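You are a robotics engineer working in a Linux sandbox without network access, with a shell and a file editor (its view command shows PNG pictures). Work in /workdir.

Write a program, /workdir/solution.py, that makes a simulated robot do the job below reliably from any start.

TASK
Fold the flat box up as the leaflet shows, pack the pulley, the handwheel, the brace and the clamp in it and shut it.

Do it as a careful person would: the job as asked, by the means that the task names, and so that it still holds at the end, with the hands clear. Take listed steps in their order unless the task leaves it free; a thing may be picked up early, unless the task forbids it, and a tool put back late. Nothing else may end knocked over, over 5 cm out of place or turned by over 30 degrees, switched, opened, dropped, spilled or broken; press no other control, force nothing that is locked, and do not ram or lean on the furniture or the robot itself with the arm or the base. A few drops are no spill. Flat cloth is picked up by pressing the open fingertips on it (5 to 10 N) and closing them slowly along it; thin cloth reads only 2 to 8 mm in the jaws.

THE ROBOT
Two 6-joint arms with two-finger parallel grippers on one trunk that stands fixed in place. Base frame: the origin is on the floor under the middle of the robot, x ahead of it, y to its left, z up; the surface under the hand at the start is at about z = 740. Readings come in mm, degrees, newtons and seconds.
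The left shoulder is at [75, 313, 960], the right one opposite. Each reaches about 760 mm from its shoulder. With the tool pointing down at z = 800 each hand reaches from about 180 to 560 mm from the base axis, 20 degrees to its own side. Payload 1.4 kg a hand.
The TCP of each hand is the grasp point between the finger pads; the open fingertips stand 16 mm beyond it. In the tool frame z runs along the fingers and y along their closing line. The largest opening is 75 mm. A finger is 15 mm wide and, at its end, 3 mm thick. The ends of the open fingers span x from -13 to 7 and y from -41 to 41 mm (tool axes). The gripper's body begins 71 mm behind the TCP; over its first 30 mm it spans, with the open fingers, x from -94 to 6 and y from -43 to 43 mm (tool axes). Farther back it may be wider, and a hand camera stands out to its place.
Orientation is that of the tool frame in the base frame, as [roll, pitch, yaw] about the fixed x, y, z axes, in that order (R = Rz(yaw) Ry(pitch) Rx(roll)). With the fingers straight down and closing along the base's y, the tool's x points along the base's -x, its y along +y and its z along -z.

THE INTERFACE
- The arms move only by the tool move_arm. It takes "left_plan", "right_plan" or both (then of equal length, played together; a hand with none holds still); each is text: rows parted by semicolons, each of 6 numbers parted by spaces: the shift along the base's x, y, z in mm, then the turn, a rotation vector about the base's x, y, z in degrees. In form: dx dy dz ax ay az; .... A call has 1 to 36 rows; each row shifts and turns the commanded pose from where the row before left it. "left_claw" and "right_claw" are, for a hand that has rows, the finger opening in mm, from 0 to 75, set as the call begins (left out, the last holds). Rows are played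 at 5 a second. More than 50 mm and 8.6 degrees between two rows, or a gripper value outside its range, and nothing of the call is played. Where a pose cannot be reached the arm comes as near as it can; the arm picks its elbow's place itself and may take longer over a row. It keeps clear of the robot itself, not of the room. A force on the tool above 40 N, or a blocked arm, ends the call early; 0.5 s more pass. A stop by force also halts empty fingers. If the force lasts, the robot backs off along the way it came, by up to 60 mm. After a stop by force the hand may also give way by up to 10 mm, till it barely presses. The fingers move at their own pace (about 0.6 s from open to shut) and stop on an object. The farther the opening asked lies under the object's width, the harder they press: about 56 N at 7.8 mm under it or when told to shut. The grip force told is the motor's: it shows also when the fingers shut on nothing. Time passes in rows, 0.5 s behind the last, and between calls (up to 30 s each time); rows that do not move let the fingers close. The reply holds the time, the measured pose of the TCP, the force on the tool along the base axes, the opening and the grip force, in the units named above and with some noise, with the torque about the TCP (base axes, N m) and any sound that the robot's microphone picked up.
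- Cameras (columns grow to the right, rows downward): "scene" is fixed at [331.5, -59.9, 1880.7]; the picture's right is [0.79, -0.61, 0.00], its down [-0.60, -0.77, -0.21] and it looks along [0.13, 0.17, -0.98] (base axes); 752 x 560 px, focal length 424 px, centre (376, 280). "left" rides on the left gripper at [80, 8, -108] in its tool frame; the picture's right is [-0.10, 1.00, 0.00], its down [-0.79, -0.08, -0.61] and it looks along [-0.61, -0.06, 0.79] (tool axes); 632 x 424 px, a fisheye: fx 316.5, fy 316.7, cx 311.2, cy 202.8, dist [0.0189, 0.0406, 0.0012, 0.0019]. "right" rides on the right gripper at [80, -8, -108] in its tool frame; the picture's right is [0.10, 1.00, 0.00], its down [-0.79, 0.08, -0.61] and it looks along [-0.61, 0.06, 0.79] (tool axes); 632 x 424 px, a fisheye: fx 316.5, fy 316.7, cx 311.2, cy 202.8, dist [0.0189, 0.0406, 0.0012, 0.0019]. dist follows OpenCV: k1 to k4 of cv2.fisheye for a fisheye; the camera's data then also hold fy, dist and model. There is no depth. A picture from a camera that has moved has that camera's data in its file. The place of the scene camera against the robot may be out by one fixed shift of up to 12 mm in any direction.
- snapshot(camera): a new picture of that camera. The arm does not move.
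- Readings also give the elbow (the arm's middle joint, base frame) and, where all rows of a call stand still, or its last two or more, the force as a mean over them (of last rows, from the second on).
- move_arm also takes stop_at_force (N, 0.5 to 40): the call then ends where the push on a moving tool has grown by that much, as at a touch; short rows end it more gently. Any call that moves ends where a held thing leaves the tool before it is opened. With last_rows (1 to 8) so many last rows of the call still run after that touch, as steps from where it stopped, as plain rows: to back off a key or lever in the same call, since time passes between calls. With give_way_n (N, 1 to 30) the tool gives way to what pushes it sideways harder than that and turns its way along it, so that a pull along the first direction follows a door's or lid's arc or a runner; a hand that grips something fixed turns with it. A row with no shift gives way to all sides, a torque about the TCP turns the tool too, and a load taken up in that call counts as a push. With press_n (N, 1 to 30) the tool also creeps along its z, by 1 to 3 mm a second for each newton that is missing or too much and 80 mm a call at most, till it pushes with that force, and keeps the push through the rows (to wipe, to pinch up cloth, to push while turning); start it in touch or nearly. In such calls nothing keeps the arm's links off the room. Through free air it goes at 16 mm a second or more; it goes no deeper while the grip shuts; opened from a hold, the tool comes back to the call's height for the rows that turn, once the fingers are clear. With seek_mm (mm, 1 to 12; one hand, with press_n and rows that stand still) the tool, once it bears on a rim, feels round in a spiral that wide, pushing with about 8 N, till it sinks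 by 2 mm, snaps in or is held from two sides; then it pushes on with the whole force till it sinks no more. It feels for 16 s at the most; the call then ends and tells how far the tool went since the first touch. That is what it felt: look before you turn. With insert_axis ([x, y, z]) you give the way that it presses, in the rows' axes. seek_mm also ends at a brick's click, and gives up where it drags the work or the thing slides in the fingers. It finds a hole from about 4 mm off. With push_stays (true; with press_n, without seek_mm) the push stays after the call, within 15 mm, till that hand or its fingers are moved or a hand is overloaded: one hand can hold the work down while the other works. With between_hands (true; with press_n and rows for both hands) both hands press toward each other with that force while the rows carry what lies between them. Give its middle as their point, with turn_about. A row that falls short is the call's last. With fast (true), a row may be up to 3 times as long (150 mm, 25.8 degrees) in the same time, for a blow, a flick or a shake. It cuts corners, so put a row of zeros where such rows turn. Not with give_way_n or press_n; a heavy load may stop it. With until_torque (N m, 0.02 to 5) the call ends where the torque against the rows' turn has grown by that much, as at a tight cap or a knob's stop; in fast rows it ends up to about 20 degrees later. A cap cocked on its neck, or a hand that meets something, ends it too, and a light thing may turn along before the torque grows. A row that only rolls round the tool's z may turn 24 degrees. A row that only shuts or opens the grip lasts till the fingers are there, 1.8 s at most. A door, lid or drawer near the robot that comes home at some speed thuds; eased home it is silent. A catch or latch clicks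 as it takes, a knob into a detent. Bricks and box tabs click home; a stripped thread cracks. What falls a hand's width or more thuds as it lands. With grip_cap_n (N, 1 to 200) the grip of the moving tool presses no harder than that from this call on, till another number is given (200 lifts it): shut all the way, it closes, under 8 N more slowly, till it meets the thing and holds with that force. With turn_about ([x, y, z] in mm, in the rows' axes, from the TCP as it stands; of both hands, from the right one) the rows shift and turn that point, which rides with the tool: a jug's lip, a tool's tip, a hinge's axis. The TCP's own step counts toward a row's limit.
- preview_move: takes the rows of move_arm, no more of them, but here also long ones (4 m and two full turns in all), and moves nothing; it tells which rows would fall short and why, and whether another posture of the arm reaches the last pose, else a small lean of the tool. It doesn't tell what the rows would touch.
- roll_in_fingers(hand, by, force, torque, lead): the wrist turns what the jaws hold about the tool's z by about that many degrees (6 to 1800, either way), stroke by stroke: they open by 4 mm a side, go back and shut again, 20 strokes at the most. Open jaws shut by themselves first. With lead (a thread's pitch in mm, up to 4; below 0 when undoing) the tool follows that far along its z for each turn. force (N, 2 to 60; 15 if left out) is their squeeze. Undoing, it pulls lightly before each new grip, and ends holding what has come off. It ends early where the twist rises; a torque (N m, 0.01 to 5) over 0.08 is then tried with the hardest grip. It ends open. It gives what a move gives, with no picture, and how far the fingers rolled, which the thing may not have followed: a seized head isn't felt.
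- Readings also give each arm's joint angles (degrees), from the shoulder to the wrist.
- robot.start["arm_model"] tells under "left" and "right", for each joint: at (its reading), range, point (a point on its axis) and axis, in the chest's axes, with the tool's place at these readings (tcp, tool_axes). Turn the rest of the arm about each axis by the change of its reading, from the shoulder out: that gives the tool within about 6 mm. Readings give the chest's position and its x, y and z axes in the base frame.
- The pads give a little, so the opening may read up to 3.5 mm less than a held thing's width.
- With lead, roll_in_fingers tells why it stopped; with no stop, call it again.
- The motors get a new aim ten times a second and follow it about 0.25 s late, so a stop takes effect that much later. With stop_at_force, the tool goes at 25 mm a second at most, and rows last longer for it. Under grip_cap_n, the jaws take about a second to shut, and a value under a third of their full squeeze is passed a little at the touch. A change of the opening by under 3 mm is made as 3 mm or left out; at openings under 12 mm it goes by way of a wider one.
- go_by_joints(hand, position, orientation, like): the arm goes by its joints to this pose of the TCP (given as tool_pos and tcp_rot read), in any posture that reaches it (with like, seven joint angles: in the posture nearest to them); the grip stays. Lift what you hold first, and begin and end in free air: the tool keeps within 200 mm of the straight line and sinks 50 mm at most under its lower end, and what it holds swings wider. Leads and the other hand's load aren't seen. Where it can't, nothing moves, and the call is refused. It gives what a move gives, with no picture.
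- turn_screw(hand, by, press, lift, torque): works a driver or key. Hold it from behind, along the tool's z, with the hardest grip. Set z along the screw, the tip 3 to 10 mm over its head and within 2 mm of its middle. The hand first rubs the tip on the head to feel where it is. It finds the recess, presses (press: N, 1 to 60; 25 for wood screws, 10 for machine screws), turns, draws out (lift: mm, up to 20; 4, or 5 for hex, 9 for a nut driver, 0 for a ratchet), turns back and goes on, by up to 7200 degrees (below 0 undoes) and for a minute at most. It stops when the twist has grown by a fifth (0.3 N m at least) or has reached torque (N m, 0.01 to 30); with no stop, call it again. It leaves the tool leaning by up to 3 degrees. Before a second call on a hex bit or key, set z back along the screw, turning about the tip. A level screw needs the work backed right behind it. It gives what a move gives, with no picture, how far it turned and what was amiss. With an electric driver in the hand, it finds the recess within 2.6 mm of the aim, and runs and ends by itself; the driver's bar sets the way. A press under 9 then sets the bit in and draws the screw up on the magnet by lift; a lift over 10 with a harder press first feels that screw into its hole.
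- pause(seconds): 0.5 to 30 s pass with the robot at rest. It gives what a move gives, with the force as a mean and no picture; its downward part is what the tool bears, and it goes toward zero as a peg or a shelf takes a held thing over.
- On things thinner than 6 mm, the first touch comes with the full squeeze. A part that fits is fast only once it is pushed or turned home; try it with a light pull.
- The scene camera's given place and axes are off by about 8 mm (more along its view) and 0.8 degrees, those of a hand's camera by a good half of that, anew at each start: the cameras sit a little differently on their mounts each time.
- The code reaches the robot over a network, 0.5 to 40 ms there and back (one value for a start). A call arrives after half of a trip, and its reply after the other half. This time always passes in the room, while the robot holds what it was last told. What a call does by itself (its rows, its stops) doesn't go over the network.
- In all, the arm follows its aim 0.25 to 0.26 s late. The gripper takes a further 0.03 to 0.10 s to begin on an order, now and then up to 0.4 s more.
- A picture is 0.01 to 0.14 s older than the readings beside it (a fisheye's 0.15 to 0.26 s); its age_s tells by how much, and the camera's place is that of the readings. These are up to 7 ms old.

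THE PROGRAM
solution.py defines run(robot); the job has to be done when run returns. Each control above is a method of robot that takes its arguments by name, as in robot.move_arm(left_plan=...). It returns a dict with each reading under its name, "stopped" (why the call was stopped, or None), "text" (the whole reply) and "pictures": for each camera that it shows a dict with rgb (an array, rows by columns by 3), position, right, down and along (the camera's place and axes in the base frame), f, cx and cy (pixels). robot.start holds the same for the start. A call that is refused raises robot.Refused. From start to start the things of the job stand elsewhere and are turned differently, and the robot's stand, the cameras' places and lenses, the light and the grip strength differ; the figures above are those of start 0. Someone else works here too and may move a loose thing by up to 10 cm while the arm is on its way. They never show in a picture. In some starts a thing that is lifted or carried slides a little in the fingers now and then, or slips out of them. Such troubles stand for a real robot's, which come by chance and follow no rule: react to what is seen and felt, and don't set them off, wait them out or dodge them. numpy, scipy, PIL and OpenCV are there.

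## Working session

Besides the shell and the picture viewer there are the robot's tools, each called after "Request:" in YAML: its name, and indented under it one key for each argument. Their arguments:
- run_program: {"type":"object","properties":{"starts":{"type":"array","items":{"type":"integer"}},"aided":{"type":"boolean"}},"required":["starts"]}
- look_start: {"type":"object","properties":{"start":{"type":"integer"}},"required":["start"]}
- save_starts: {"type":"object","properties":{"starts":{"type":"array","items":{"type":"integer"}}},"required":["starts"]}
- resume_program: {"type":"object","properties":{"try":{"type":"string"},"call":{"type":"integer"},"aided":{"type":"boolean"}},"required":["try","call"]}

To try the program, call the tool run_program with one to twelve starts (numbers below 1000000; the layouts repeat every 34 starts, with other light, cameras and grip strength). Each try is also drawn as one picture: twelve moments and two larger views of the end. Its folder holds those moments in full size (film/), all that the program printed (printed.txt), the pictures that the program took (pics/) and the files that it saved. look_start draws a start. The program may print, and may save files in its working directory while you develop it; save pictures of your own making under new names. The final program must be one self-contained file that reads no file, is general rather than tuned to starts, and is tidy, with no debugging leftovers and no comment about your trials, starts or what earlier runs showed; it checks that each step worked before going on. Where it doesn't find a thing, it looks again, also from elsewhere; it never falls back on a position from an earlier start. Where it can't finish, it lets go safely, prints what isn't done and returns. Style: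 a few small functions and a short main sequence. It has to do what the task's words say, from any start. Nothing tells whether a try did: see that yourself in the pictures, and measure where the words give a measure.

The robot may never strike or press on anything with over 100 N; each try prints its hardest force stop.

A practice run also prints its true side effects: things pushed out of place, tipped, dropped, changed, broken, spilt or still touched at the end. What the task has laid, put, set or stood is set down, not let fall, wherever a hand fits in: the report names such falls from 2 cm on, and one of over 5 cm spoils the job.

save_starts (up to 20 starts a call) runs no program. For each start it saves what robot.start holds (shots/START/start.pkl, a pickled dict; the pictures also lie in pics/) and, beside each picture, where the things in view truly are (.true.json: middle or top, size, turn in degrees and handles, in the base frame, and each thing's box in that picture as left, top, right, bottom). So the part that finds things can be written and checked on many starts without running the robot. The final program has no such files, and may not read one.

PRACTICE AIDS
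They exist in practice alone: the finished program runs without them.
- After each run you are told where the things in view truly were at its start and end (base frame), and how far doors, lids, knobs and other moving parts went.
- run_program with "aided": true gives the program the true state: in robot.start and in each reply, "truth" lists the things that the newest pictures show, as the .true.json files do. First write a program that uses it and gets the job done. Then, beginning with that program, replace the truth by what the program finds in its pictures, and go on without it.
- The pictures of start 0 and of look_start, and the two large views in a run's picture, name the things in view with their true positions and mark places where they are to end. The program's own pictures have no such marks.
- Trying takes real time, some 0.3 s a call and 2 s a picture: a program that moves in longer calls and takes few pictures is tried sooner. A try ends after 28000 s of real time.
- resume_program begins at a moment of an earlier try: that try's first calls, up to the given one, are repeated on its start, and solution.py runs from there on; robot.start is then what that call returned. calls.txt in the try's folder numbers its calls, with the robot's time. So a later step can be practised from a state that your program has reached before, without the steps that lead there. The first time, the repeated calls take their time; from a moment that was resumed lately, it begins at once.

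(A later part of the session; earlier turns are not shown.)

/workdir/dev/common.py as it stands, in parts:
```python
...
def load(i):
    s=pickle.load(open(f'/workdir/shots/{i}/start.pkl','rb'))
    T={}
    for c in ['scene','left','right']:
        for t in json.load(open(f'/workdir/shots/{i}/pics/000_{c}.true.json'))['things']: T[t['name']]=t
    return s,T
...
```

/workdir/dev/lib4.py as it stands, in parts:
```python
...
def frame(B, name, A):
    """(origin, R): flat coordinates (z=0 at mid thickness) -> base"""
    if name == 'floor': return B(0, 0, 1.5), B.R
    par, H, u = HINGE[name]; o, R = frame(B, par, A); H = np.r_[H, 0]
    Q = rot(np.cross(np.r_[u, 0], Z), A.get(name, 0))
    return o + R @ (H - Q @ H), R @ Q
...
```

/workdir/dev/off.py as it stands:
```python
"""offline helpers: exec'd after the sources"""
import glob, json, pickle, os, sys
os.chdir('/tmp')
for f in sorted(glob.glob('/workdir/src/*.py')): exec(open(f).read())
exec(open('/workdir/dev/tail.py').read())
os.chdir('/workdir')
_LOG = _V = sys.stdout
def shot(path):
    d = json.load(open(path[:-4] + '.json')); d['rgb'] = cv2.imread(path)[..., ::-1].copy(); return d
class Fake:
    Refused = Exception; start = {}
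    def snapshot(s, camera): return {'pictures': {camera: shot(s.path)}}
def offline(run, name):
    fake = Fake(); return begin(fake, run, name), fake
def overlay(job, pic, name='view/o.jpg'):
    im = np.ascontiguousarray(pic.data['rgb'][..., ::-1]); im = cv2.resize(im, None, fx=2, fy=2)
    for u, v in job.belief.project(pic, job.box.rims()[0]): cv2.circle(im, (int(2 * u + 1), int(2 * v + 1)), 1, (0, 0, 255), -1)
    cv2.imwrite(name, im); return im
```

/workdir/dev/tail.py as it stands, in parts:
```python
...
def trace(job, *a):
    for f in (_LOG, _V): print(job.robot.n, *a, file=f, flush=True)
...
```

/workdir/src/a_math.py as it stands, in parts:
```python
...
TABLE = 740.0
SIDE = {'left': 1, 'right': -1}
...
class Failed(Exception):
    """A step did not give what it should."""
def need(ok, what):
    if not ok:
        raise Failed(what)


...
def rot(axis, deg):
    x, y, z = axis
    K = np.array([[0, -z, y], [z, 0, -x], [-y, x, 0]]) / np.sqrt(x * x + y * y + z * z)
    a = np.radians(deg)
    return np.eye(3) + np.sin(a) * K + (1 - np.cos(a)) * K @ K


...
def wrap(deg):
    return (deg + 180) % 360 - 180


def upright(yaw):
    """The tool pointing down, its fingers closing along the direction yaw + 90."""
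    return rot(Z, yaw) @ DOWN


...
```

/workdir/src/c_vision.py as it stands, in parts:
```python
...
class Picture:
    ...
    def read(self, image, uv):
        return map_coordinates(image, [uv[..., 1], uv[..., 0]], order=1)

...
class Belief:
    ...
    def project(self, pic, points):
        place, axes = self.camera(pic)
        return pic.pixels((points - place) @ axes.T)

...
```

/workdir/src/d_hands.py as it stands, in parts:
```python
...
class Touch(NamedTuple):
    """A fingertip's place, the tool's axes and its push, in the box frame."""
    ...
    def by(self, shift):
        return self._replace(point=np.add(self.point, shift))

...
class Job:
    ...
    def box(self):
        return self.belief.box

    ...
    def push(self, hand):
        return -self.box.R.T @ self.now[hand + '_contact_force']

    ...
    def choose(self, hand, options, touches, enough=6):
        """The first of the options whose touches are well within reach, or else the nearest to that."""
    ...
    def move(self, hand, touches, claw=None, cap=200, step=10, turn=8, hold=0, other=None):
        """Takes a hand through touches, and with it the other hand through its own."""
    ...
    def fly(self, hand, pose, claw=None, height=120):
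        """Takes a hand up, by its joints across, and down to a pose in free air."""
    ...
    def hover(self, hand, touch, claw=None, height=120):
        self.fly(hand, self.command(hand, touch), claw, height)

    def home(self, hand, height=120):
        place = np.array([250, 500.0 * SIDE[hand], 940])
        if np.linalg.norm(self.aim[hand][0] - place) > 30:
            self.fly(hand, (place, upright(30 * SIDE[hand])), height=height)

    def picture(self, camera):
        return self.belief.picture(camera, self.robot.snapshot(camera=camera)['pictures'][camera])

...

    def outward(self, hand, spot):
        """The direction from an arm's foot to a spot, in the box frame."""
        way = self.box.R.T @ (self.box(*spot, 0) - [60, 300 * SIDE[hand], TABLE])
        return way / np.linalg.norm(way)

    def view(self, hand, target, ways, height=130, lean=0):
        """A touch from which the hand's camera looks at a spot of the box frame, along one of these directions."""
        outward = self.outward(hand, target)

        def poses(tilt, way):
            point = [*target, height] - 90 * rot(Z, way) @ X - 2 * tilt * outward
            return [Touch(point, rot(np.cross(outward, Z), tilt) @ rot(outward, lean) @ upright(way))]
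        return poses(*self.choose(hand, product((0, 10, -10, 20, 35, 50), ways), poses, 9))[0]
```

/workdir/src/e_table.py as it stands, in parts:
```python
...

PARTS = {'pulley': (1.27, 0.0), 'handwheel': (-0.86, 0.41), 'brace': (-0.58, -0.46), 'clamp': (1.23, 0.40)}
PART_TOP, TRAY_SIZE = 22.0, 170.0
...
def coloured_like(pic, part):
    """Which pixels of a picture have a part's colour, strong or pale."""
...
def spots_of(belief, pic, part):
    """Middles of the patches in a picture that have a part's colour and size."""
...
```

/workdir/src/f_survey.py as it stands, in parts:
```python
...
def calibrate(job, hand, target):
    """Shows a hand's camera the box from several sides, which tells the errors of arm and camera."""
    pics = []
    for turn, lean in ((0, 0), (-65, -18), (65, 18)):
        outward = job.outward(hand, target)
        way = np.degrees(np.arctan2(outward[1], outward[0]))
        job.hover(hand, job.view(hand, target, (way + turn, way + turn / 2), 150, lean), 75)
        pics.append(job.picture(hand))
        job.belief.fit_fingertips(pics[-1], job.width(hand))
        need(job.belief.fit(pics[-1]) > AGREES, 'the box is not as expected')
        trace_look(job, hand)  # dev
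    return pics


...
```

View /workdir/view/g.jpg

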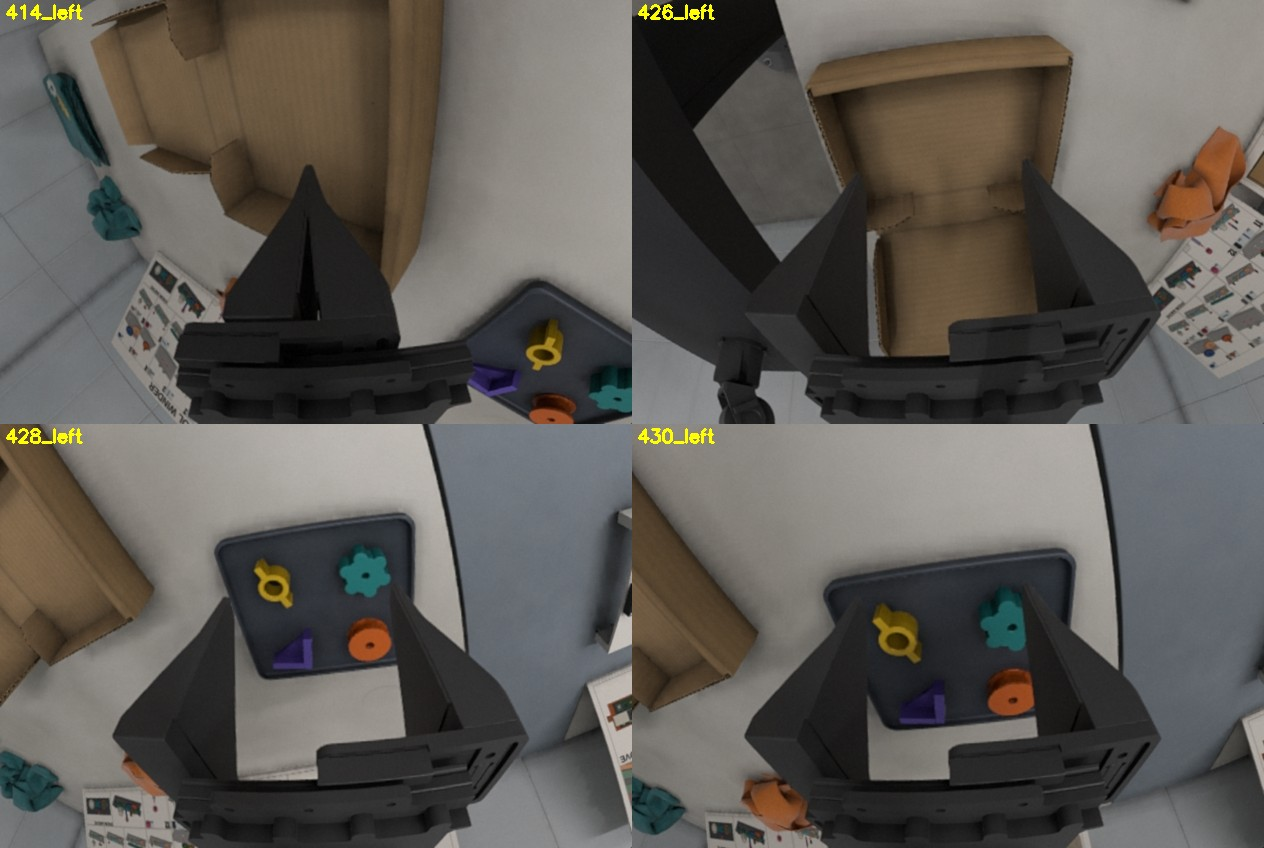

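```bash
cd /workdir; grep -n "ear" runs/086_start0/moves.txt | cut -c1-200 | tail -42; sed -n 8,25p dev/lib3.py | cut -c1-220; python3 - <<'E'
import cv2,numpy as np
a=cv2.imread('runs/088_start0/pics/428_left.png')[100:270,210:430]; b=cv2.imread('runs/088_start0/pics/430_left.png')[150:320,210:430]
cv2.imwrite('view/o.jpg',(255*(cv2.resize(np.hstack([a,b]),None,fx=3.4,fy=3.4,interpolation=cv2.INTER_CUBIC)/255.)**0.7).astype('uint8'))
E
```

```text
144:261 fold_ear r [  99 -122   29] F [-2  0 -1] w 2.0 g 56   {'near side': 83, 'near front ear': 0}
145:262 fold_ear r [ 75 -48  32] F [ 1  0 -4] w 2.0 g 56   {'near front ear': 143}
146:262 near front ear top  [ 435.8 -226.2 -176.7]
147:264 fold_ear r [ 59 -88  34] F [ 3  1 -3] w 2.0 g 56   {'near front ear': 80}
148:265 fold_ear r [ 66 -87  91] F [-2 -1  1] w 30.0 g 0   {'near side': 81}
151:267 == near front ear t=709 [ 435.8 -229.  -176.8] {'flap': 59, 'near side': 81, 'far side': 84, 'near wing': 90, 'far wing': 103, 'near front ear': 80, 'far front ear': 80}
152:267 choose fold_ear r [0, 0, -90] 12
153:268 fold_ear r [202 264 185] F [-1  1  1] w 30.0 g 0   
156:270 look left 0.84/0.5 [ 441.3 -233.3  182.9] err [ 5.5 -4.3 -0.3] {'flap': (55, 59), 'near front ear': (84, 80), 'near wing': (130, 90)}
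158:272 fold_ear r [-107  123   78] F [-4  1  0] w 60.0 g 0   
159:273 look right 0.67/0.5 [ 440.2 -234.4  182.7] err [ 3.6 -2.2 -0.5] {'flap': (55, 59), 'near front ear': (84, 80), 'near wing': (129, 90)}
160:274 fold_ear r [-98 123  23] F [9 0 2] w 60.0 g 0   
161:275 fold_ear r [-98 123  23] F [-3  1  0] w 2.0 g 56   
162:276 fold_ear r [-72  49  27] F [ 5 -1  1] w 2.0 g 56   {'far back ear': 140}
163:276 far back ear top  [ 437.  -232.8 -176.7]
164:278 fold_ear r [-57  89  28] F [5 0 3] w 2.0 g 56   {'far side': 86, 'far back ear': 80}
165:279 fold_ear r [-62  88  87] F [-4  1  1] w 30.0 g 0   {'far side': 84}
168:281 == far back ear t=763 [ 437.4 -234.  -177. ] {'flap': 59, 'near side': 81, 'far side': 84, 'near wing': 90, 'far wing': 103, 'near front ear': 80, 'far front ear': 80, 'far back ear': 80}
169:281 choose fold_ear r [0, 0, 90] 41
170:282 fold_ear r [200 258 184] F [ 2 -2 -1] w 30.0 g 0   
173:284 look left 0.82/0.5 [ 442.2 -238.8  182.6] err [ 4.8 -4.8 -0.4] {'flap': (55, 59), 'near front ear': (84, 80), 'near wing': (130, 90), 'far back ear': (85, 80)}
175:286 fold_ear r [113 122  74] F [-1 -1 -2] w 60.0 g 0   
176:287 look right 0.95/0.5 [ 443.2 -239.5  182.9] err [ 5.  -2.9  0.2] {'flap': (55, 59), 'near front ear': (84, 80), 'near wing': (130, 90)}
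177:288 fold_ear r [101 122  26] F [-3  1 -2] w 60.0 g 0   
178:289 fold_ear r [101 122  27] F [0 0 0] w 2.0 g 56   {'near back ear': 0}
179:290 fold_ear r [76 47 29] F [ 0 -1 -2] w 2.0 g 56   {'near back ear': 144}
180:290 near back ear top  [ 438.4 -237.  -177. ]
181:292 fold_ear r [60 89 32] F [ 5 -1 -1] w 2.0 g 55   {'near back ear': 81}
182:293 fold_ear r [69 89 90] F [0 0 0] w 30.0 g 0   
185:295 == near back ear t=816 [ 438.6 -238.  -177. ] {'flap': 59, 'near side': 81, 'far side': 84, 'near wing': 90, 'far wing': 103, 'near front ear': 80, 'far front ear': 80, 'near back ear': 81, 'f
188:297 look right 0.98/0.5 [ 442.6 -240.3  182.5] err [ 4.  -2.3 -0.5] {'flap': (55, 59), 'near back ear': (85, 81), 'near wing': (130, 90)}
190:299 hold_wall r [93 51 19] F [1 0 0] w 2.0 g 56   {'near side': 89}
192:301 look left 0.95/0.5 [ 444.3 -242.6  182.3] err [ 1.5 -5.5 -0.5] {'flap': (55, 59), 'near side': (80, 89), 'near back ear': (85, 81), 'near wing': (130, 90)}
193:302 raise_front l [  -1 -206   28] F [-4  2 -1] w 0.0 g 41   {'near side': 79}
194:302 raise_front r [94 50 53] F [-1 -1  2] w 2.0 g 56   {'near side': 79}
195:303 raise_front l [  -2 -166    3] F [ 0  9 -4] w 0.0 g 41   {'front': 2, 'near side': 81}
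196:304 raise_front r [97 54 17] F [ -2  -2 -21] w 2.0 g 56   {'front': 6, 'rim': 4, 'inner': 3, 'near side': 90}
197:305 raise_front l [  1 -84  51] F [-3  6 -1] w 0.0 g 41   {'front': 81, 'rim': 8, 'inner': 1, 'far side': 81, 'near front ear': 89, 'far front ear': 88}
199:307 raise_front l [   1 -209   68] F [ 1 -1  2] w 0.0 g 41   {'front': 46, 'near front ear': 87, 'far front ear': 85}
201:309 let_wall_go r [95 51 96] F [-1  0  2] w 40.0 g 0   {'near side': 81, 'near front ear': 85}
204:312 look left 0.94/0.5 [ 447.8 -245.3  181.3] err [ 5.6 -4.3 -0.5] {'rim': (4, 8), 'flap': (55, 59), 'near back ear': (85, 81), 'near wing': (131, 90), 'far front ear': (81, 85)}
206:313 == front t=870 [ 442. -241. -178.] {'front': 46, 'rim': 8, 'flap': 59, 'near side': 81, 'far side': 81, 'near wing': 90, 'far wing': 102, 'near front ear': 85, 'far front ear': 85, 'near back 
def ear(d, h, sx, sy, r=41, z=27, top=144):
    B = Box(d); u = sx * B.R[:, 0]; v = sy * B.R[:, 1]; sg = sx * sy; best = None
    for side in (86,):
        T = rot(np.cross(u, Z), side - 90); H = B(sx * 96.5, sy * 81, 1.5); n = T @ Z
        for k in (90, -90):
            for t0, lam in [(a, b) for a in (0, 15, 30) for b in (0, 10, -10, 20, -20)]:
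                def P(th, zz=z, t=None, T=T, H=H, n=n, k=k, lam=lam): return at(h, H + zz * n + r * rot(n, sg * th) @ v, rot(n, sg * (th if t is None else t)) @ T @ rot(u, lam) @ tool(B.yaw + k))
                Q = [ik(h, *P(th, zz, max(th, t0))) for th, zz in [(0, 75)] + [(t, z) for t in range(0, top + 1, 36)]]
                m = min(q[1] for q in Q); sc = min(m, 4) - t0 / 30 - abs(lam) / 20
                if best is None or sc > best[0]: best = (sc, m, lam, t0, P)
    _, m, side, t0, P = best; say('ear', sx, sy, 'lam', side, 't0', t0, 'margin', round(m))
    out = 5 * u; sh = lambda p, o: (p[0] + o, p[1])
    transit(d, h, sh(P(0, 70, t0), out), 60)
    mv(d, h, [sh(P(0, z, t0), out), P(0, z, t0)], step=14, tag=' up ')
    mv(d, h, [P(t0, z, t0)], 0, hold=3, tag=' up ')
    mv(d, h, [P(t) for t in np.linspace(t0, top, 17)[1:]], hold=1, tag='twist'); wait(d)
    mv(d, h, [P(t) for t in np.linspace(top, 80, 8)[1:]], tag=' up ')
    mv(d, h, [P(80), P(80, 80)], 30, step=15, tag=' up ')
```

View /workdir/view/o.jpg

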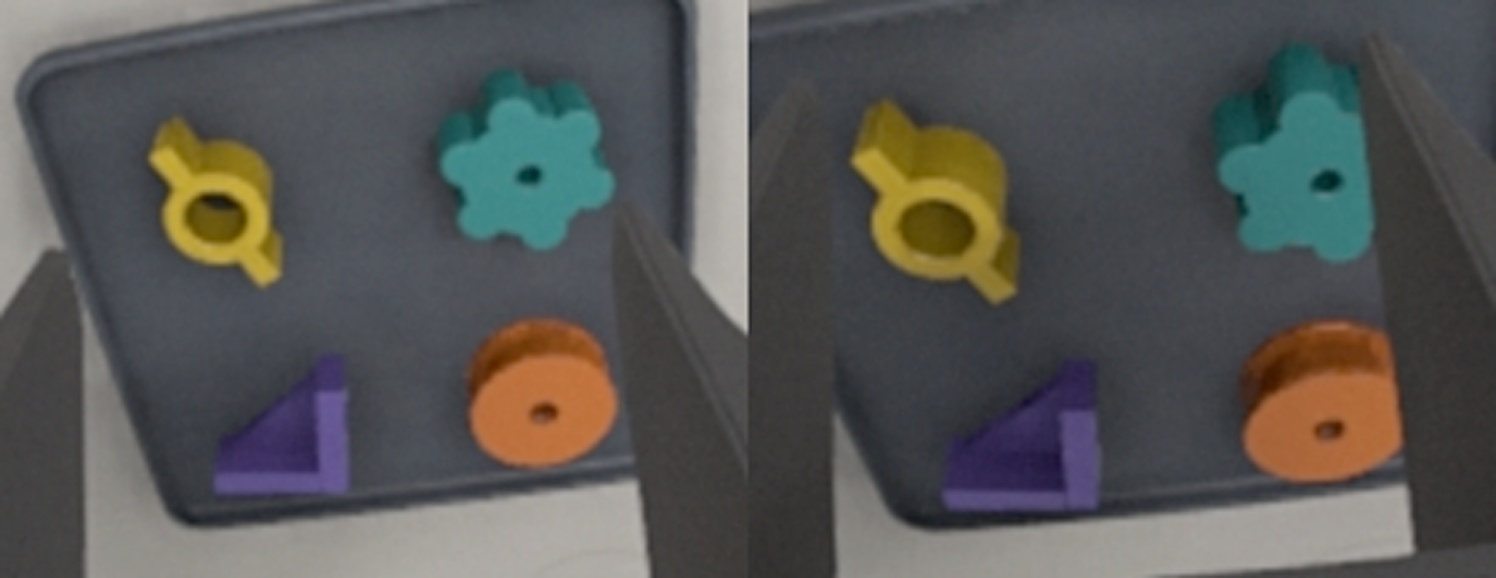

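```bash
cd /workdir; for r in 062 063 064 065 066 067 068 069 070 071 072 073; do echo "== $r"; grep -h "^{'front" runs/${r}_*/log.txt | sed -e "s/.*'back'/'back'/" -e "s/, 'sideR.*'wingR'/ wR/" -e "s/, 'fear.*//" | tail -9 | cut -c1-100; done
```

```text
== 062
'back': 0.0, 'lid': -0.0, 'flap': 1.6 wR: 148.6
'back': 1.5, 'lid': -0.9, 'sideR': 88.7, 'sideL': 88.7
'back': 0.0, 'lid': -0.0, 'flap': 1.5, 'sideR': 88.7, 'sideL': 88.7, 'wingL': 148.3
'back': 1.5, 'lid': -0.9, 'sideR': 88.7, 'sideL': 88.7
== 063
== 064
'back': 90.5, 'lid': 21.2, 'flap': 69.2 wR: 88.4, 'bearR': 90.0, 'bearL': 90.1}
'back': 90.6, 'lid': 44.7, 'flap': 55.0 wR: 86.4, 'bearR': 91.7, 'bearL': 91.7}
== 065
'back': 90.5, 'lid': 18.1, 'flap': 96.9 wR: 88.4, 'bearR': 90.0, 'bearL': 90.0}
== 066
== 067
'back': 90.5, 'lid': 92.0, 'flap': 96.9 wR: 88.4, 'wingL': 88.1, 'bearR': 90.1, 'bearL': 89.6}
== 068
'back': 55.2, 'lid': 57.8, 'flap': 96.9 wR: 88.3, 'wingL': 88.1, 'bearR': 87.5, 'bearL': 87.0}
'back': 55.2, 'lid': 57.8, 'flap': 96.9 wR: 88.3, 'wingL': 88.1, 'bearR': 87.5, 'bearL': 87.0}
== 069
'back': 39.3, 'lid': 1.7, 'flap': 54.4 wR: 88.4, 'wingL': 88.2
'back': 36.4, 'lid': 1.7, 'flap': 54.3 wR: 88.3, 'wingL': 88.2
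'back': 43.0, 'lid': 3.3, 'flap': 54.8 wR: 88.3, 'wingL': 88.1
'back': 41.3, 'lid': 4.2, 'flap': 55.1 wR: 88.3, 'wingL': 88.1
'back': 38.8, 'lid': 2.5, 'flap': 55.1 wR: 88.3, 'wingL': 88.1
'back': 38.8, 'lid': 2.5, 'flap': 55.1 wR: 88.3, 'wingL': 88.1
== 070
'back': 42.4, 'lid': 0.2, 'flap': 56.7 wR: 88.4, 'wingL': 88.2
== 071
'back': 44.2, 'lid': 10.6, 'flap': 56.7 wR: 88.4, 'wingL': 88.2
== 072
'back': 90.5, 'lid': 47.9, 'flap': 56.7 wR: 88.4, 'wingL': 88.2
'back': 90.5, 'lid': 43.1, 'flap': 56.6 wR: 88.4, 'wingL': 87.6
'back': 90.5, 'lid': 62.6, 'flap': 56.6 wR: 88.4, 'wingL': 87.6
'back': 90.5, 'lid': 70.8, 'flap': 56.5 wR: 88.4, 'wingL': 87.6
'back': 89.6, 'lid': 73.3, 'flap': 112.7 wR: 88.4, 'wingL': 87.6
'back': 86.5, 'lid': 84.2, 'flap': 113.0 wR: 88.4, 'wingL': 87.6
'back': 48.6, 'lid': 48.6, 'flap': 57.6 wR: 88.4, 'wingL': 87.6
'back': 48.6, 'lid': 48.6, 'flap': 57.6 wR: 88.4, 'wingL': 87.6
== 073
'back': 88.6, 'lid': 76.2, 'flap': 105.1 wR: 88.4, 'wingL': 87.6
'back': 87.2, 'lid': 92.9, 'flap': 95.3 wR: 87.9, 'wingL': 87.6
'back': 87.2, 'lid': 93.1, 'flap': 93.6 wR: 87.8, 'wingL': 87.6
'back': 87.2, 'lid': 93.0, 'flap': 90.6 wR: 87.8, 'wingL': 87.6
```

```bash
cd /workdir; cat > src/j_pack.py <<'E'


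# ---------------------------------------------------------------- packing

# a part seen from above, as a test on points x + iy around its middle
SHAPES = {
    'pulley': lambda z: abs(z) < 21,
    'handwheel': lambda z: abs(z) < 19.5 + 2.5 * np.cos(6 * np.angle(z)),
    'brace': lambda z: (np.maximum(abs(z.real), abs(z.imag)) < 20) & (z.real + z.imag < 7),
    'clamp': lambda z: (abs(z) < 13) | (abs(z.real) < 23) & (abs(z.imag) < 3.5),
}
# where a part may be taken, the best first: the point between the fingers, their closing direction, the width
GRIPS = {
    'pulley': [(0, angle, 42) for angle in range(0, 180, 15)],
    'handwheel': [(0, angle + off, 40) for off in (0, 12, -12) for angle in (30, 90, 150)],
    'brace': [(point, angle + off, 40) for off in (0, 10, -10) for point, angle in ((-15j, 0), (-15, 90))],
    'clamp': [(0, 90 + off, 26) for off in (0, 15, -15, 30, -30)] + [(0, 0, 46)],
}
BEDS = {'pulley': (-42, 29), 'handwheel': (42, 29), 'brace': (44, -25), 'clamp': (-42, -25)}


def pose_of(belief, pic, part, near):
    """How well a picture shows a part near a place, and the part's middle and turn there."""
    grid = np.arange(-80, 81.0)
    z, colour = grid[:, None] + 1j * grid, coloured_like(pic, part)
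    layers = [np.dstack([near[0] + z.real, near[1] + z.imag, np.full(z.shape, TABLE + h)]) for h in (5, 21)]
    seen = np.minimum(*(pic.read(colour, belief.project(pic, layer)) for layer in layers))

    def match(turn):
        shape = SHAPES[part](z[50:-50, 50:-50] * np.exp(-1j * np.radians(turn))).astype(np.float32)
        _, score, _, (j, i) = cv2.minMaxLoc(cv2.matchTemplate(seen, shape, cv2.TM_CCOEFF_NORMED))
        return score, (near[0] + i - 50, near[1] + j - 50), turn
    return max(map(match, range(0, 360, 3)))
E
cat > /tmp/t1.py <<'E'
exec(open('/workdir/dev/off.py').read())
import time
job, fake = offline('088_start0', 'lid')
T={'pulley':(596,177,166),'handwheel':(520,195,176),'brace':(578,101,158),'clamp':(502,119,-169)}
for n in (428,430):
    fake.path='runs/088_start0/pics/%d_left.png'%n; pic=job.picture('left')
    for p in PARTS:
        t=time.time(); s,c,turn=pose_of(job.belief,pic,p,job.parts[p]); print(n,p,round(s,2),np.subtract(c,T[p][:2]),turn,wrap(turn-T[p][2]),round(time.time()-t,2))
E
python3 /tmp/t1.py
```

```text
428 pulley 0.91 [ 7.  -4.4] 348 -178 0.08
428 handwheel 0.94 [ 6.8 -3.9] 354 178 0.08
428 brace 0.95 [ 6.6 -4.4] 159 1 0.07
428 clamp 1.0 [42.4 39.1] 228 37 0.07
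430 pulley 0.9 [ 6.  -4.4] 348 -178 0.07
430 handwheel 0.81 [ 5.8 -4.9] 357 -179 0.08
430 brace 1.0 [56.6 43.6] 51 -107 0.07
430 clamp 1.0 [40.4 40.1] 327 136 0.17
```

```bash
cd /workdir; python3 - <<'E'
s=open('src/j_pack.py').read()
s=s.replace("cv2.matchTemplate(seen, shape, cv2.TM_CCOEFF_NORMED))\n        return score,","cv2.matchTemplate(seen, 2 * shape - 1, cv2.TM_CCORR))\n        return score / shape.sum(),")
open('src/j_pack.py','w').write(s)
E
python3 /tmp/t1.py; ls shots | head -50 | tr '\n' ' '; ls shots/0 shots/0/pics
```

```text
428 pulley 0.86 [ 7.  -4.4] 348 -178 0.11
428 handwheel 0.89 [ 6.8 -3.9] 354 178 0.11
428 brace 0.9 [ 6.6 -4.4] 159 1 0.12
428 clamp 0.84 [ 5.4 -3.9] 192 1 0.12
430 pulley 0.85 [ 6.  -4.4] 348 -178 0.11
430 handwheel 0.72 [ 5.8 -4.9] 357 -179 0.12
430 brace 0.86 [ 5.6 -4.4] 156 -2 0.11
430 clamp 0.87 [ 4.4 -2.9] 192 1 0.11
0 1 10 11 12 13 14 15 16 17 18 19 2 20 21 22 23 24 25 26 27 28 29 3 30 31 32 33 4 5 6 7 8 9 shots/0:
pics
start.pkl

shots/0/pics:
000_left.json
000_left.png
000_left.true.json
000_right.json
000_right.png
000_right.true.json
000_scene.json
000_scene.png
000_scene.true.json
```

```bash
cd /workdir; cat > src/j_pack.py <<'E'


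# ---------------------------------------------------------------- packing

# a part seen from above, as a test on points x + iy around its middle
SHAPES = {
    'pulley': lambda z: abs(z) < 21,
    'handwheel': lambda z: abs(z) < 19.5 + 2.5 * np.cos(6 * np.angle(z)),
    'brace': lambda z: (np.maximum(abs(z.real), abs(z.imag)) < 20) & (z.real + z.imag < 7),
    'clamp': lambda z: (abs(z) < 13) | (abs(z.real) < 23) & (abs(z.imag) < 3.5),
    'on edge': lambda z: (abs(z.real) < 21) & (abs(z.imag) < 10),
}
# where a part may be taken: the point between the fingers, their closing direction, its tolerance, the width
GRIPS = {
    'pulley': [((0, 0, 0), angle, 7, 42) for angle in range(0, 180, 15)],
    'handwheel': [((0, 0, 0), angle, 12, 40) for angle in (30, 90, 150)],
    'brace': [((0, -15, 0), 0, 10, 40), ((-15, 0, 0), 90, 10, 40)],
    'clamp': [((0, 0, 0), 90, 30, 26), ((0, 0, 0), 0, 4, 46)],
    'on edge': [((0, 0, 0), 90, 20, 18)],
}
BEDS = {'pulley': (-42, 29), 'handwheel': (42, 29), 'brace': (44, -25), 'clamp': (-42, -25)}


class Sighting(NamedTuple):
    score: float
    shape: str
    middle: tuple
    turn: float


def sighting(job, part):
    """What the left hand's camera shows of a part near where it was last seen."""
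    pic, near, grid = job.picture('left'), job.parts[part], np.arange(-80, 81.0)
    z, colour = grid[:, None] + 1j * grid, coloured_like(pic, part)
    layers = [np.dstack([near[0] + z.real, near[1] + z.imag, np.full(z.shape, TABLE + h)]) for h in (5, 21)]
    seen = np.minimum(*(pic.read(colour, job.belief.project(pic, layer)) for layer in layers))

    def match(name, turn):
        shape = SHAPES[name](z[50:-50, 50:-50] * np.exp(-1j * np.radians(turn))).astype(np.float32)
        _, score, _, (j, i) = cv2.minMaxLoc(cv2.matchTemplate(seen, 2 * shape - 1, cv2.TM_CCORR))
        return Sighting(score / shape.sum() - 0.15 * (name != part), name, (near[0] + i - 50, near[1] + j - 50), turn)
    best = max(match(name, turn) for name in (part, 'on edge') for turn in range(0, 360, 3))
    trace(job, part, np.round(best.score, 2), best.shape, np.round(best.middle), best.turn, job.robot.T.get(part, {}).get('centre'))  # dev
    if best.score < 0.3:
        return None
    job.parts[part] = best.middle
    return best


def find_part(job, part):
    """Looks at a part where it was last seen; if it is not there, seeks it from above and from other places."""
    for place in (None, 'scene', (300, 250), (300, 0), (420, 150), (420, -50)):
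        if place:
            if place == 'scene':
                job.home('left')
            else:
                job.fly('left', (np.array([*place, 980.0]), upright(0)), 75, 220)
            spots = spots_of(job.belief, job.picture('scene' if place == 'scene' else 'left'), part)
            if not spots:
                continue
            job.parts[part] = min(spots, key=lambda spot: np.linalg.norm(spot - job.parts[part]))
        spot = job.spot(job.parts[part])[:2]
        job.hover('left', job.view('left', spot, job.heading('left', spot) + np.array([0, -30, 30])), 75)
        seen = sighting(job, part)
        if seen:
            return seen
    raise Failed(f'the {part} is not to be seen')


def plan_grip(job, part, seen):
    """The touches that take a part and set it level on its bed in the box, and its width between the fingers."""
    here, turn = job.spot(seen.middle), seen.turn - job.box.yaw
    others = np.array([job.spot(place) for name, place in job.parts.items() if name != part])

    def touches(point, angle, width, tilt, heading):
        lies, laid, R = rot(Z, turn), rot(Z, heading - angle), upright(angle) @ rot(Y, -tilt)
        return [Touch(here + lies @ point + (8 + tilt / 12) * Z, lies @ R),
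                Touch([*BEDS[part], 9 + tilt / 12] + laid @ point / 2, laid @ R)]
    options = []
    for (point, along, tolerance, width), off, flip in product(GRIPS[seen.shape], (0, 0.5, -0.5, 1, -1), (90, -90)):
        angle = along + off * tolerance + flip
        twist = abs(wrap(turn + angle - job.heading('left', here[:2])))
        fingers = [here + rot(Z, turn) @ (point + rot(Z, angle) @ Y * k * (width / 2 + 12)) for k in (1, -1)]
        crowded = sum(np.maximum(34 - np.linalg.norm(others - finger, axis=1), 0).sum() for finger in fingers)
        cost = 15 * abs(off) + twist / 5 + 100 / tolerance + 10 * crowded
        options += [(cost + 1.5 * tilt + heading / 2, (point, angle, width, tilt, heading))
                    for tilt, heading in product((0, 10, 20, 30), (90, 110)) if twist < 115]
    best = job.choose('left', [option for _, option in sorted(options)],
                      lambda *option: [touch.by(z * Z) for touch in touches(*option) for z in (0, 65)], 5)
    return *touches(*best), best[2]


def packed(job, part):
    x, y, _ = job.spot(job.parts[part])
    return abs(x) < 80 and -62 < y < 68


def pack(job, part):
    """Takes a part from wherever it lies and sets it down in the box."""
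    seen = find_part(job, part)
    if packed(job, part):
        return
    for _ in range(4):
        before = seen.middle
        job.hover('left', plan_grip(job, part, seen)[0].by(55 * Z), 75, 75)
        seen = sighting(job, part)
        need(seen, f'the {part} has gone')
        if np.hypot(*np.subtract(seen.middle, before)) < 8:
            break
    take, lay, width = plan_grip(job, part, seen)
    job.move('left', [take.by(55 * Z), take.by(20 * Z), take], width + 22, step=12, hold=1)
    job.move('left', [take], 0, hold=3)
    if abs(job.width('left') - width) > 8:
        job.move('left', [take, take, take.by(55 * Z)], 75)
        raise Failed(f'the {part} is not in the fingers')
    job.move('left', [take.by(55 * Z)], step=12)
    job.hover('left', lay.by(60 * Z), height=80)
    job.parts[part] = job.box(*BEDS[part], 0)[:2]
    job.move('left', [lay.by(15 * Z), lay], hold=1)
    trace(job, 'laid', job.width('left'), job.push('left'), job.robot.T.get(part))  # dev
    job.move('left', [lay], job.width('left') + 12, hold=3)
    job.move('left', [lay.by(75 * Z)], step=15)
    job.move('left', [lay.by(75 * Z)], 75, hold=2)
    need(sighting(job, part) and packed(job, part), f'the {part} is not in the box')
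E
python3 - <<'E'
s=open('/workdir/src/d_hands.py').read()
s=s.replace('''    def outward(self, hand, spot):
        """The direction from an arm's foot to a spot, in the box frame."""
        way = self.box.R.T @ (self.box(*spot, 0) - [60, 300 * SIDE[hand], TABLE])
        return way / np.linalg.norm(way)
''','''    def spot(self, place):
        """A place on the table in the box frame."""
        return self.box.R.T @ ([*place, TABLE] - self.box.centre)

    def heading(self, hand, spot):
        """The direction from an arm's foot to a spot, in the box frame."""
        x, y = spot - self.spot((60, 300 * SIDE[hand]))[:2]
        return np.degrees(np.arctan2(y, x))
''').replace("outward = self.outward(hand, target)","outward = rot(Z, self.heading(hand, target)) @ X")
open('/workdir/src/d_hands.py','w').write(s)
s=open('/workdir/src/f_survey.py').read()
s=s.replace('''        outward = job.outward(hand, target)
        way = np.degrees(np.arctan2(outward[1], outward[0]))
''','''        way = job.heading(hand, target)
''')
open('/workdir/src/f_survey.py','w').write(s)
E
grep -n "outward(" src/*.py; cat > /tmp/t2.py <<'E'
exec(open('/workdir/dev/off.py').read())
import time
job, fake = offline('088_start0', 'lid')
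job.belief.x[17:]=0
res=[]
def trace_choice(job,hand,best): res.append(best)
for k in range(34):
    T={}
    for c in ('scene','left','right'):
        T.update({t['name']:t for t in (lambda j: j if isinstance(j,list) else j.get('things',j))(json.load(open('shots/%d/pics/000_%s.true.json'%(k,c))))})
    if not all(p in T for p in PARTS): print(k,'missing',[p for p in PARTS if p not in T]); 
    job.parts={p:np.array(T[p]['centre'][:2]) for p in PARTS if p in T}
    if len(job.parts)<2: continue
    m=np.mean(list(job.parts.values()),0)
    job.belief.x[:3]=[360,min(-80,m[1]-210),180]
    out=[];t=time.time()
    for p in job.parts:
        plan_grip(job,p,Sighting(1,p,tuple(job.parts[p]),T[p]['yaw'])); mm,o=res[-1]
        out.append('%s m%d t%d h%d w%d'%(p[:2],mm,o[3],o[4],o[2]))
    print(k,m.round(),round(job.belief.x[1]),' | '.join(out),'%.1f'%(time.time()-t))
E
python3 /tmp/t2.py
```

```text
0 [549. 148.] -80 pu m20 t20 h90 w42 | ha m29 t10 h90 w40 | br m45 t30 h90 w40 | cl m25 t10 h90 w26 0.4
1 [439.  56.] -154 pu m6 t30 h90 w42 | ha m16 t20 h90 w40 | br m26 t10 h90 w40 | cl m10 t20 h90 w26 0.5
2 [335. 186.] -80 pu m25 t20 h90 w42 | ha m29 t10 h90 w40 | br m22 t0 h90 w40 | cl m25 t10 h90 w26 0.2
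3 [324. 233.] -80 pu m25 t20 h90 w42 | ha m29 t10 h90 w40 | br m22 t0 h90 w40 | cl m25 t10 h90 w26 0.2
4 [341. 167.] -80 pu m25 t20 h90 w42 | ha m29 t10 h90 w40 | br m25 t0 h90 w40 | cl m25 t10 h90 w26 0.2
5 [412. 289.] -80 pu m25 t20 h90 w42 | ha m29 t10 h90 w40 | br m25 t0 h90 w40 | cl m25 t10 h90 w26 0.2
6 [472. 164.] -80 pu m25 t20 h90 w42 | ha m29 t10 h90 w40 | br m22 t0 h90 w40 | cl m25 t10 h90 w26 0.2
7 [423. 202.] -80 pu m25 t20 h90 w42 | ha m29 t10 h90 w40 | br m25 t0 h90 w40 | cl m25 t10 h90 w26 0.2
8 [477.  47.] -163 pu m13 t30 h110 w42 | ha m9 t20 h90 w40 | br m22 t20 h90 w40 | cl m12 t20 h110 w26 1.0
9 [470.  40.] -170 pu m8 t30 h110 w42 | ha m8 t20 h110 w40 | br m17 t10 h90 w40 | cl m7 t20 h110 w26 1.4
10 [432. 124.] -86 pu m20 t20 h90 w42 | ha m28 t10 h90 w40 | br m24 t0 h90 w40 | cl m24 t10 h90 w26 0.4
11 [512. 178.] -80 pu m25 t20 h90 w42 | ha m29 t10 h90 w40 | br m7 t0 h90 w40 | cl m25 t10 h90 w26 0.4
12 [472. 290.] -80 pu m25 t20 h90 w42 | ha m29 t10 h90 w40 | br m20 t0 h90 w40 | cl m25 t10 h90 w26 0.5
13 [554. 150.] -80 pu m47 t30 h90 w42 | ha m29 t20 h90 w40 | br m13 t10 h90 w40 | cl m25 t10 h90 w26 1.1
14 [466. 130.] -80 pu m24 t20 h90 w42 | ha m29 t10 h90 w40 | br m22 t0 h90 w40 | cl m25 t10 h90 w26 0.4
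15 [511. 211.] -80 pu m25 t20 h90 w42 | ha m29 t10 h90 w40 | br m16 t10 h90 w40 | cl m25 t10 h90 w26 0.5
16 [444. 224.] -80 pu m25 t20 h90 w42 | ha m29 t10 h90 w40 | br m18 t0 h90 w40 | cl m25 t10 h90 w26 0.4
17 [368. 138.] -80 pu m25 t20 h90 w42 | ha m29 t10 h90 w40 | br m25 t0 h90 w40 | cl m25 t10 h90 w26 0.5
18 [401.  12.] -198 pu m-41 t30 h110 w42 | ha m19 t30 h90 w40 | br m32 t20 h90 w40 | cl m14 t30 h90 w26 2.1
19 [496. 284.] -80 pu m25 t20 h90 w42 | ha m29 t10 h90 w40 | br m25 t0 h90 w40 | cl m25 t10 h90 w26 0.4
20 [540. 163.] -80 pu m25 t20 h90 w42 | ha m29 t10 h90 w40 | br m36 t20 h90 w40 | cl m5 t20 h90 w26 0.6
21 [368. 135.] -80 pu m25 t20 h90 w42 | ha m29 t10 h90 w40 | br m25 t0 h90 w40 | cl m25 t10 h90 w26 0.4
22 [318.  85.] -125 pu m27 t30 h90 w42 | ha m31 t20 h90 w40 | br m5 t0 h90 w40 | cl m31 t20 h90 w26 0.9
23 [380. 246.] -80 pu m25 t20 h90 w42 | ha m29 t10 h90 w40 | br m25 t0 h90 w40 | cl m25 t10 h90 w26 0.4
24 [594. 175.] -80 pu m36 t30 h90 w42 | ha m21 t10 h90 w40 | br m4 t30 h90 w40 | cl m33 t20 h90 w26 0.9
25 [471. 345.] -80 pu m25 t20 h90 w42 | ha m29 t10 h90 w40 | br m22 t0 h90 w40 | cl m25 t10 h90 w26 0.2
26 [538. 271.] -80 pu m25 t20 h90 w42 | ha m29 t10 h90 w40 | br m15 t0 h90 w40 | cl m28 t20 h90 w26 0.3
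27 [470. 142.] -80 pu m25 t20 h90 w42 | ha m29 t10 h90 w40 | br m21 t0 h90 w40 | cl m25 t10 h90 w26 0.2
28 [460. 180.] -80 pu m25 t20 h90 w42 | ha m29 t10 h90 w40 | br m20 t0 h90 w40 | cl m25 t10 h90 w26 0.4
29 [356. 142.] -80 pu m25 t20 h90 w42 | ha m29 t10 h90 w40 | br m22 t0 h90 w40 | cl m25 t10 h90 w26 0.4
30 [495. 173.] -80 pu m25 t20 h90 w42 | ha m16 t10 h90 w40 | br m22 t0 h90 w40 | cl m25 t10 h90 w26 0.2
31 [374. 227.] -80 pu m25 t20 h90 w42 | ha m29 t10 h90 w40 | br m25 t0 h90 w40 | cl m25 t10 h90 w26 0.2
32 [420. 193.] -80 pu m25 t20 h90 w42 | ha m29 t10 h90 w40 | br m22 t0 h90 w40 | cl m25 t10 h90 w26 0.3
33 [293. 135.] -80 pu m25 t20 h90 w42 | ha m29 t10 h90 w40 | br m22 t0 h90 w40 | cl m25 t10 h90 w26 0.4
```

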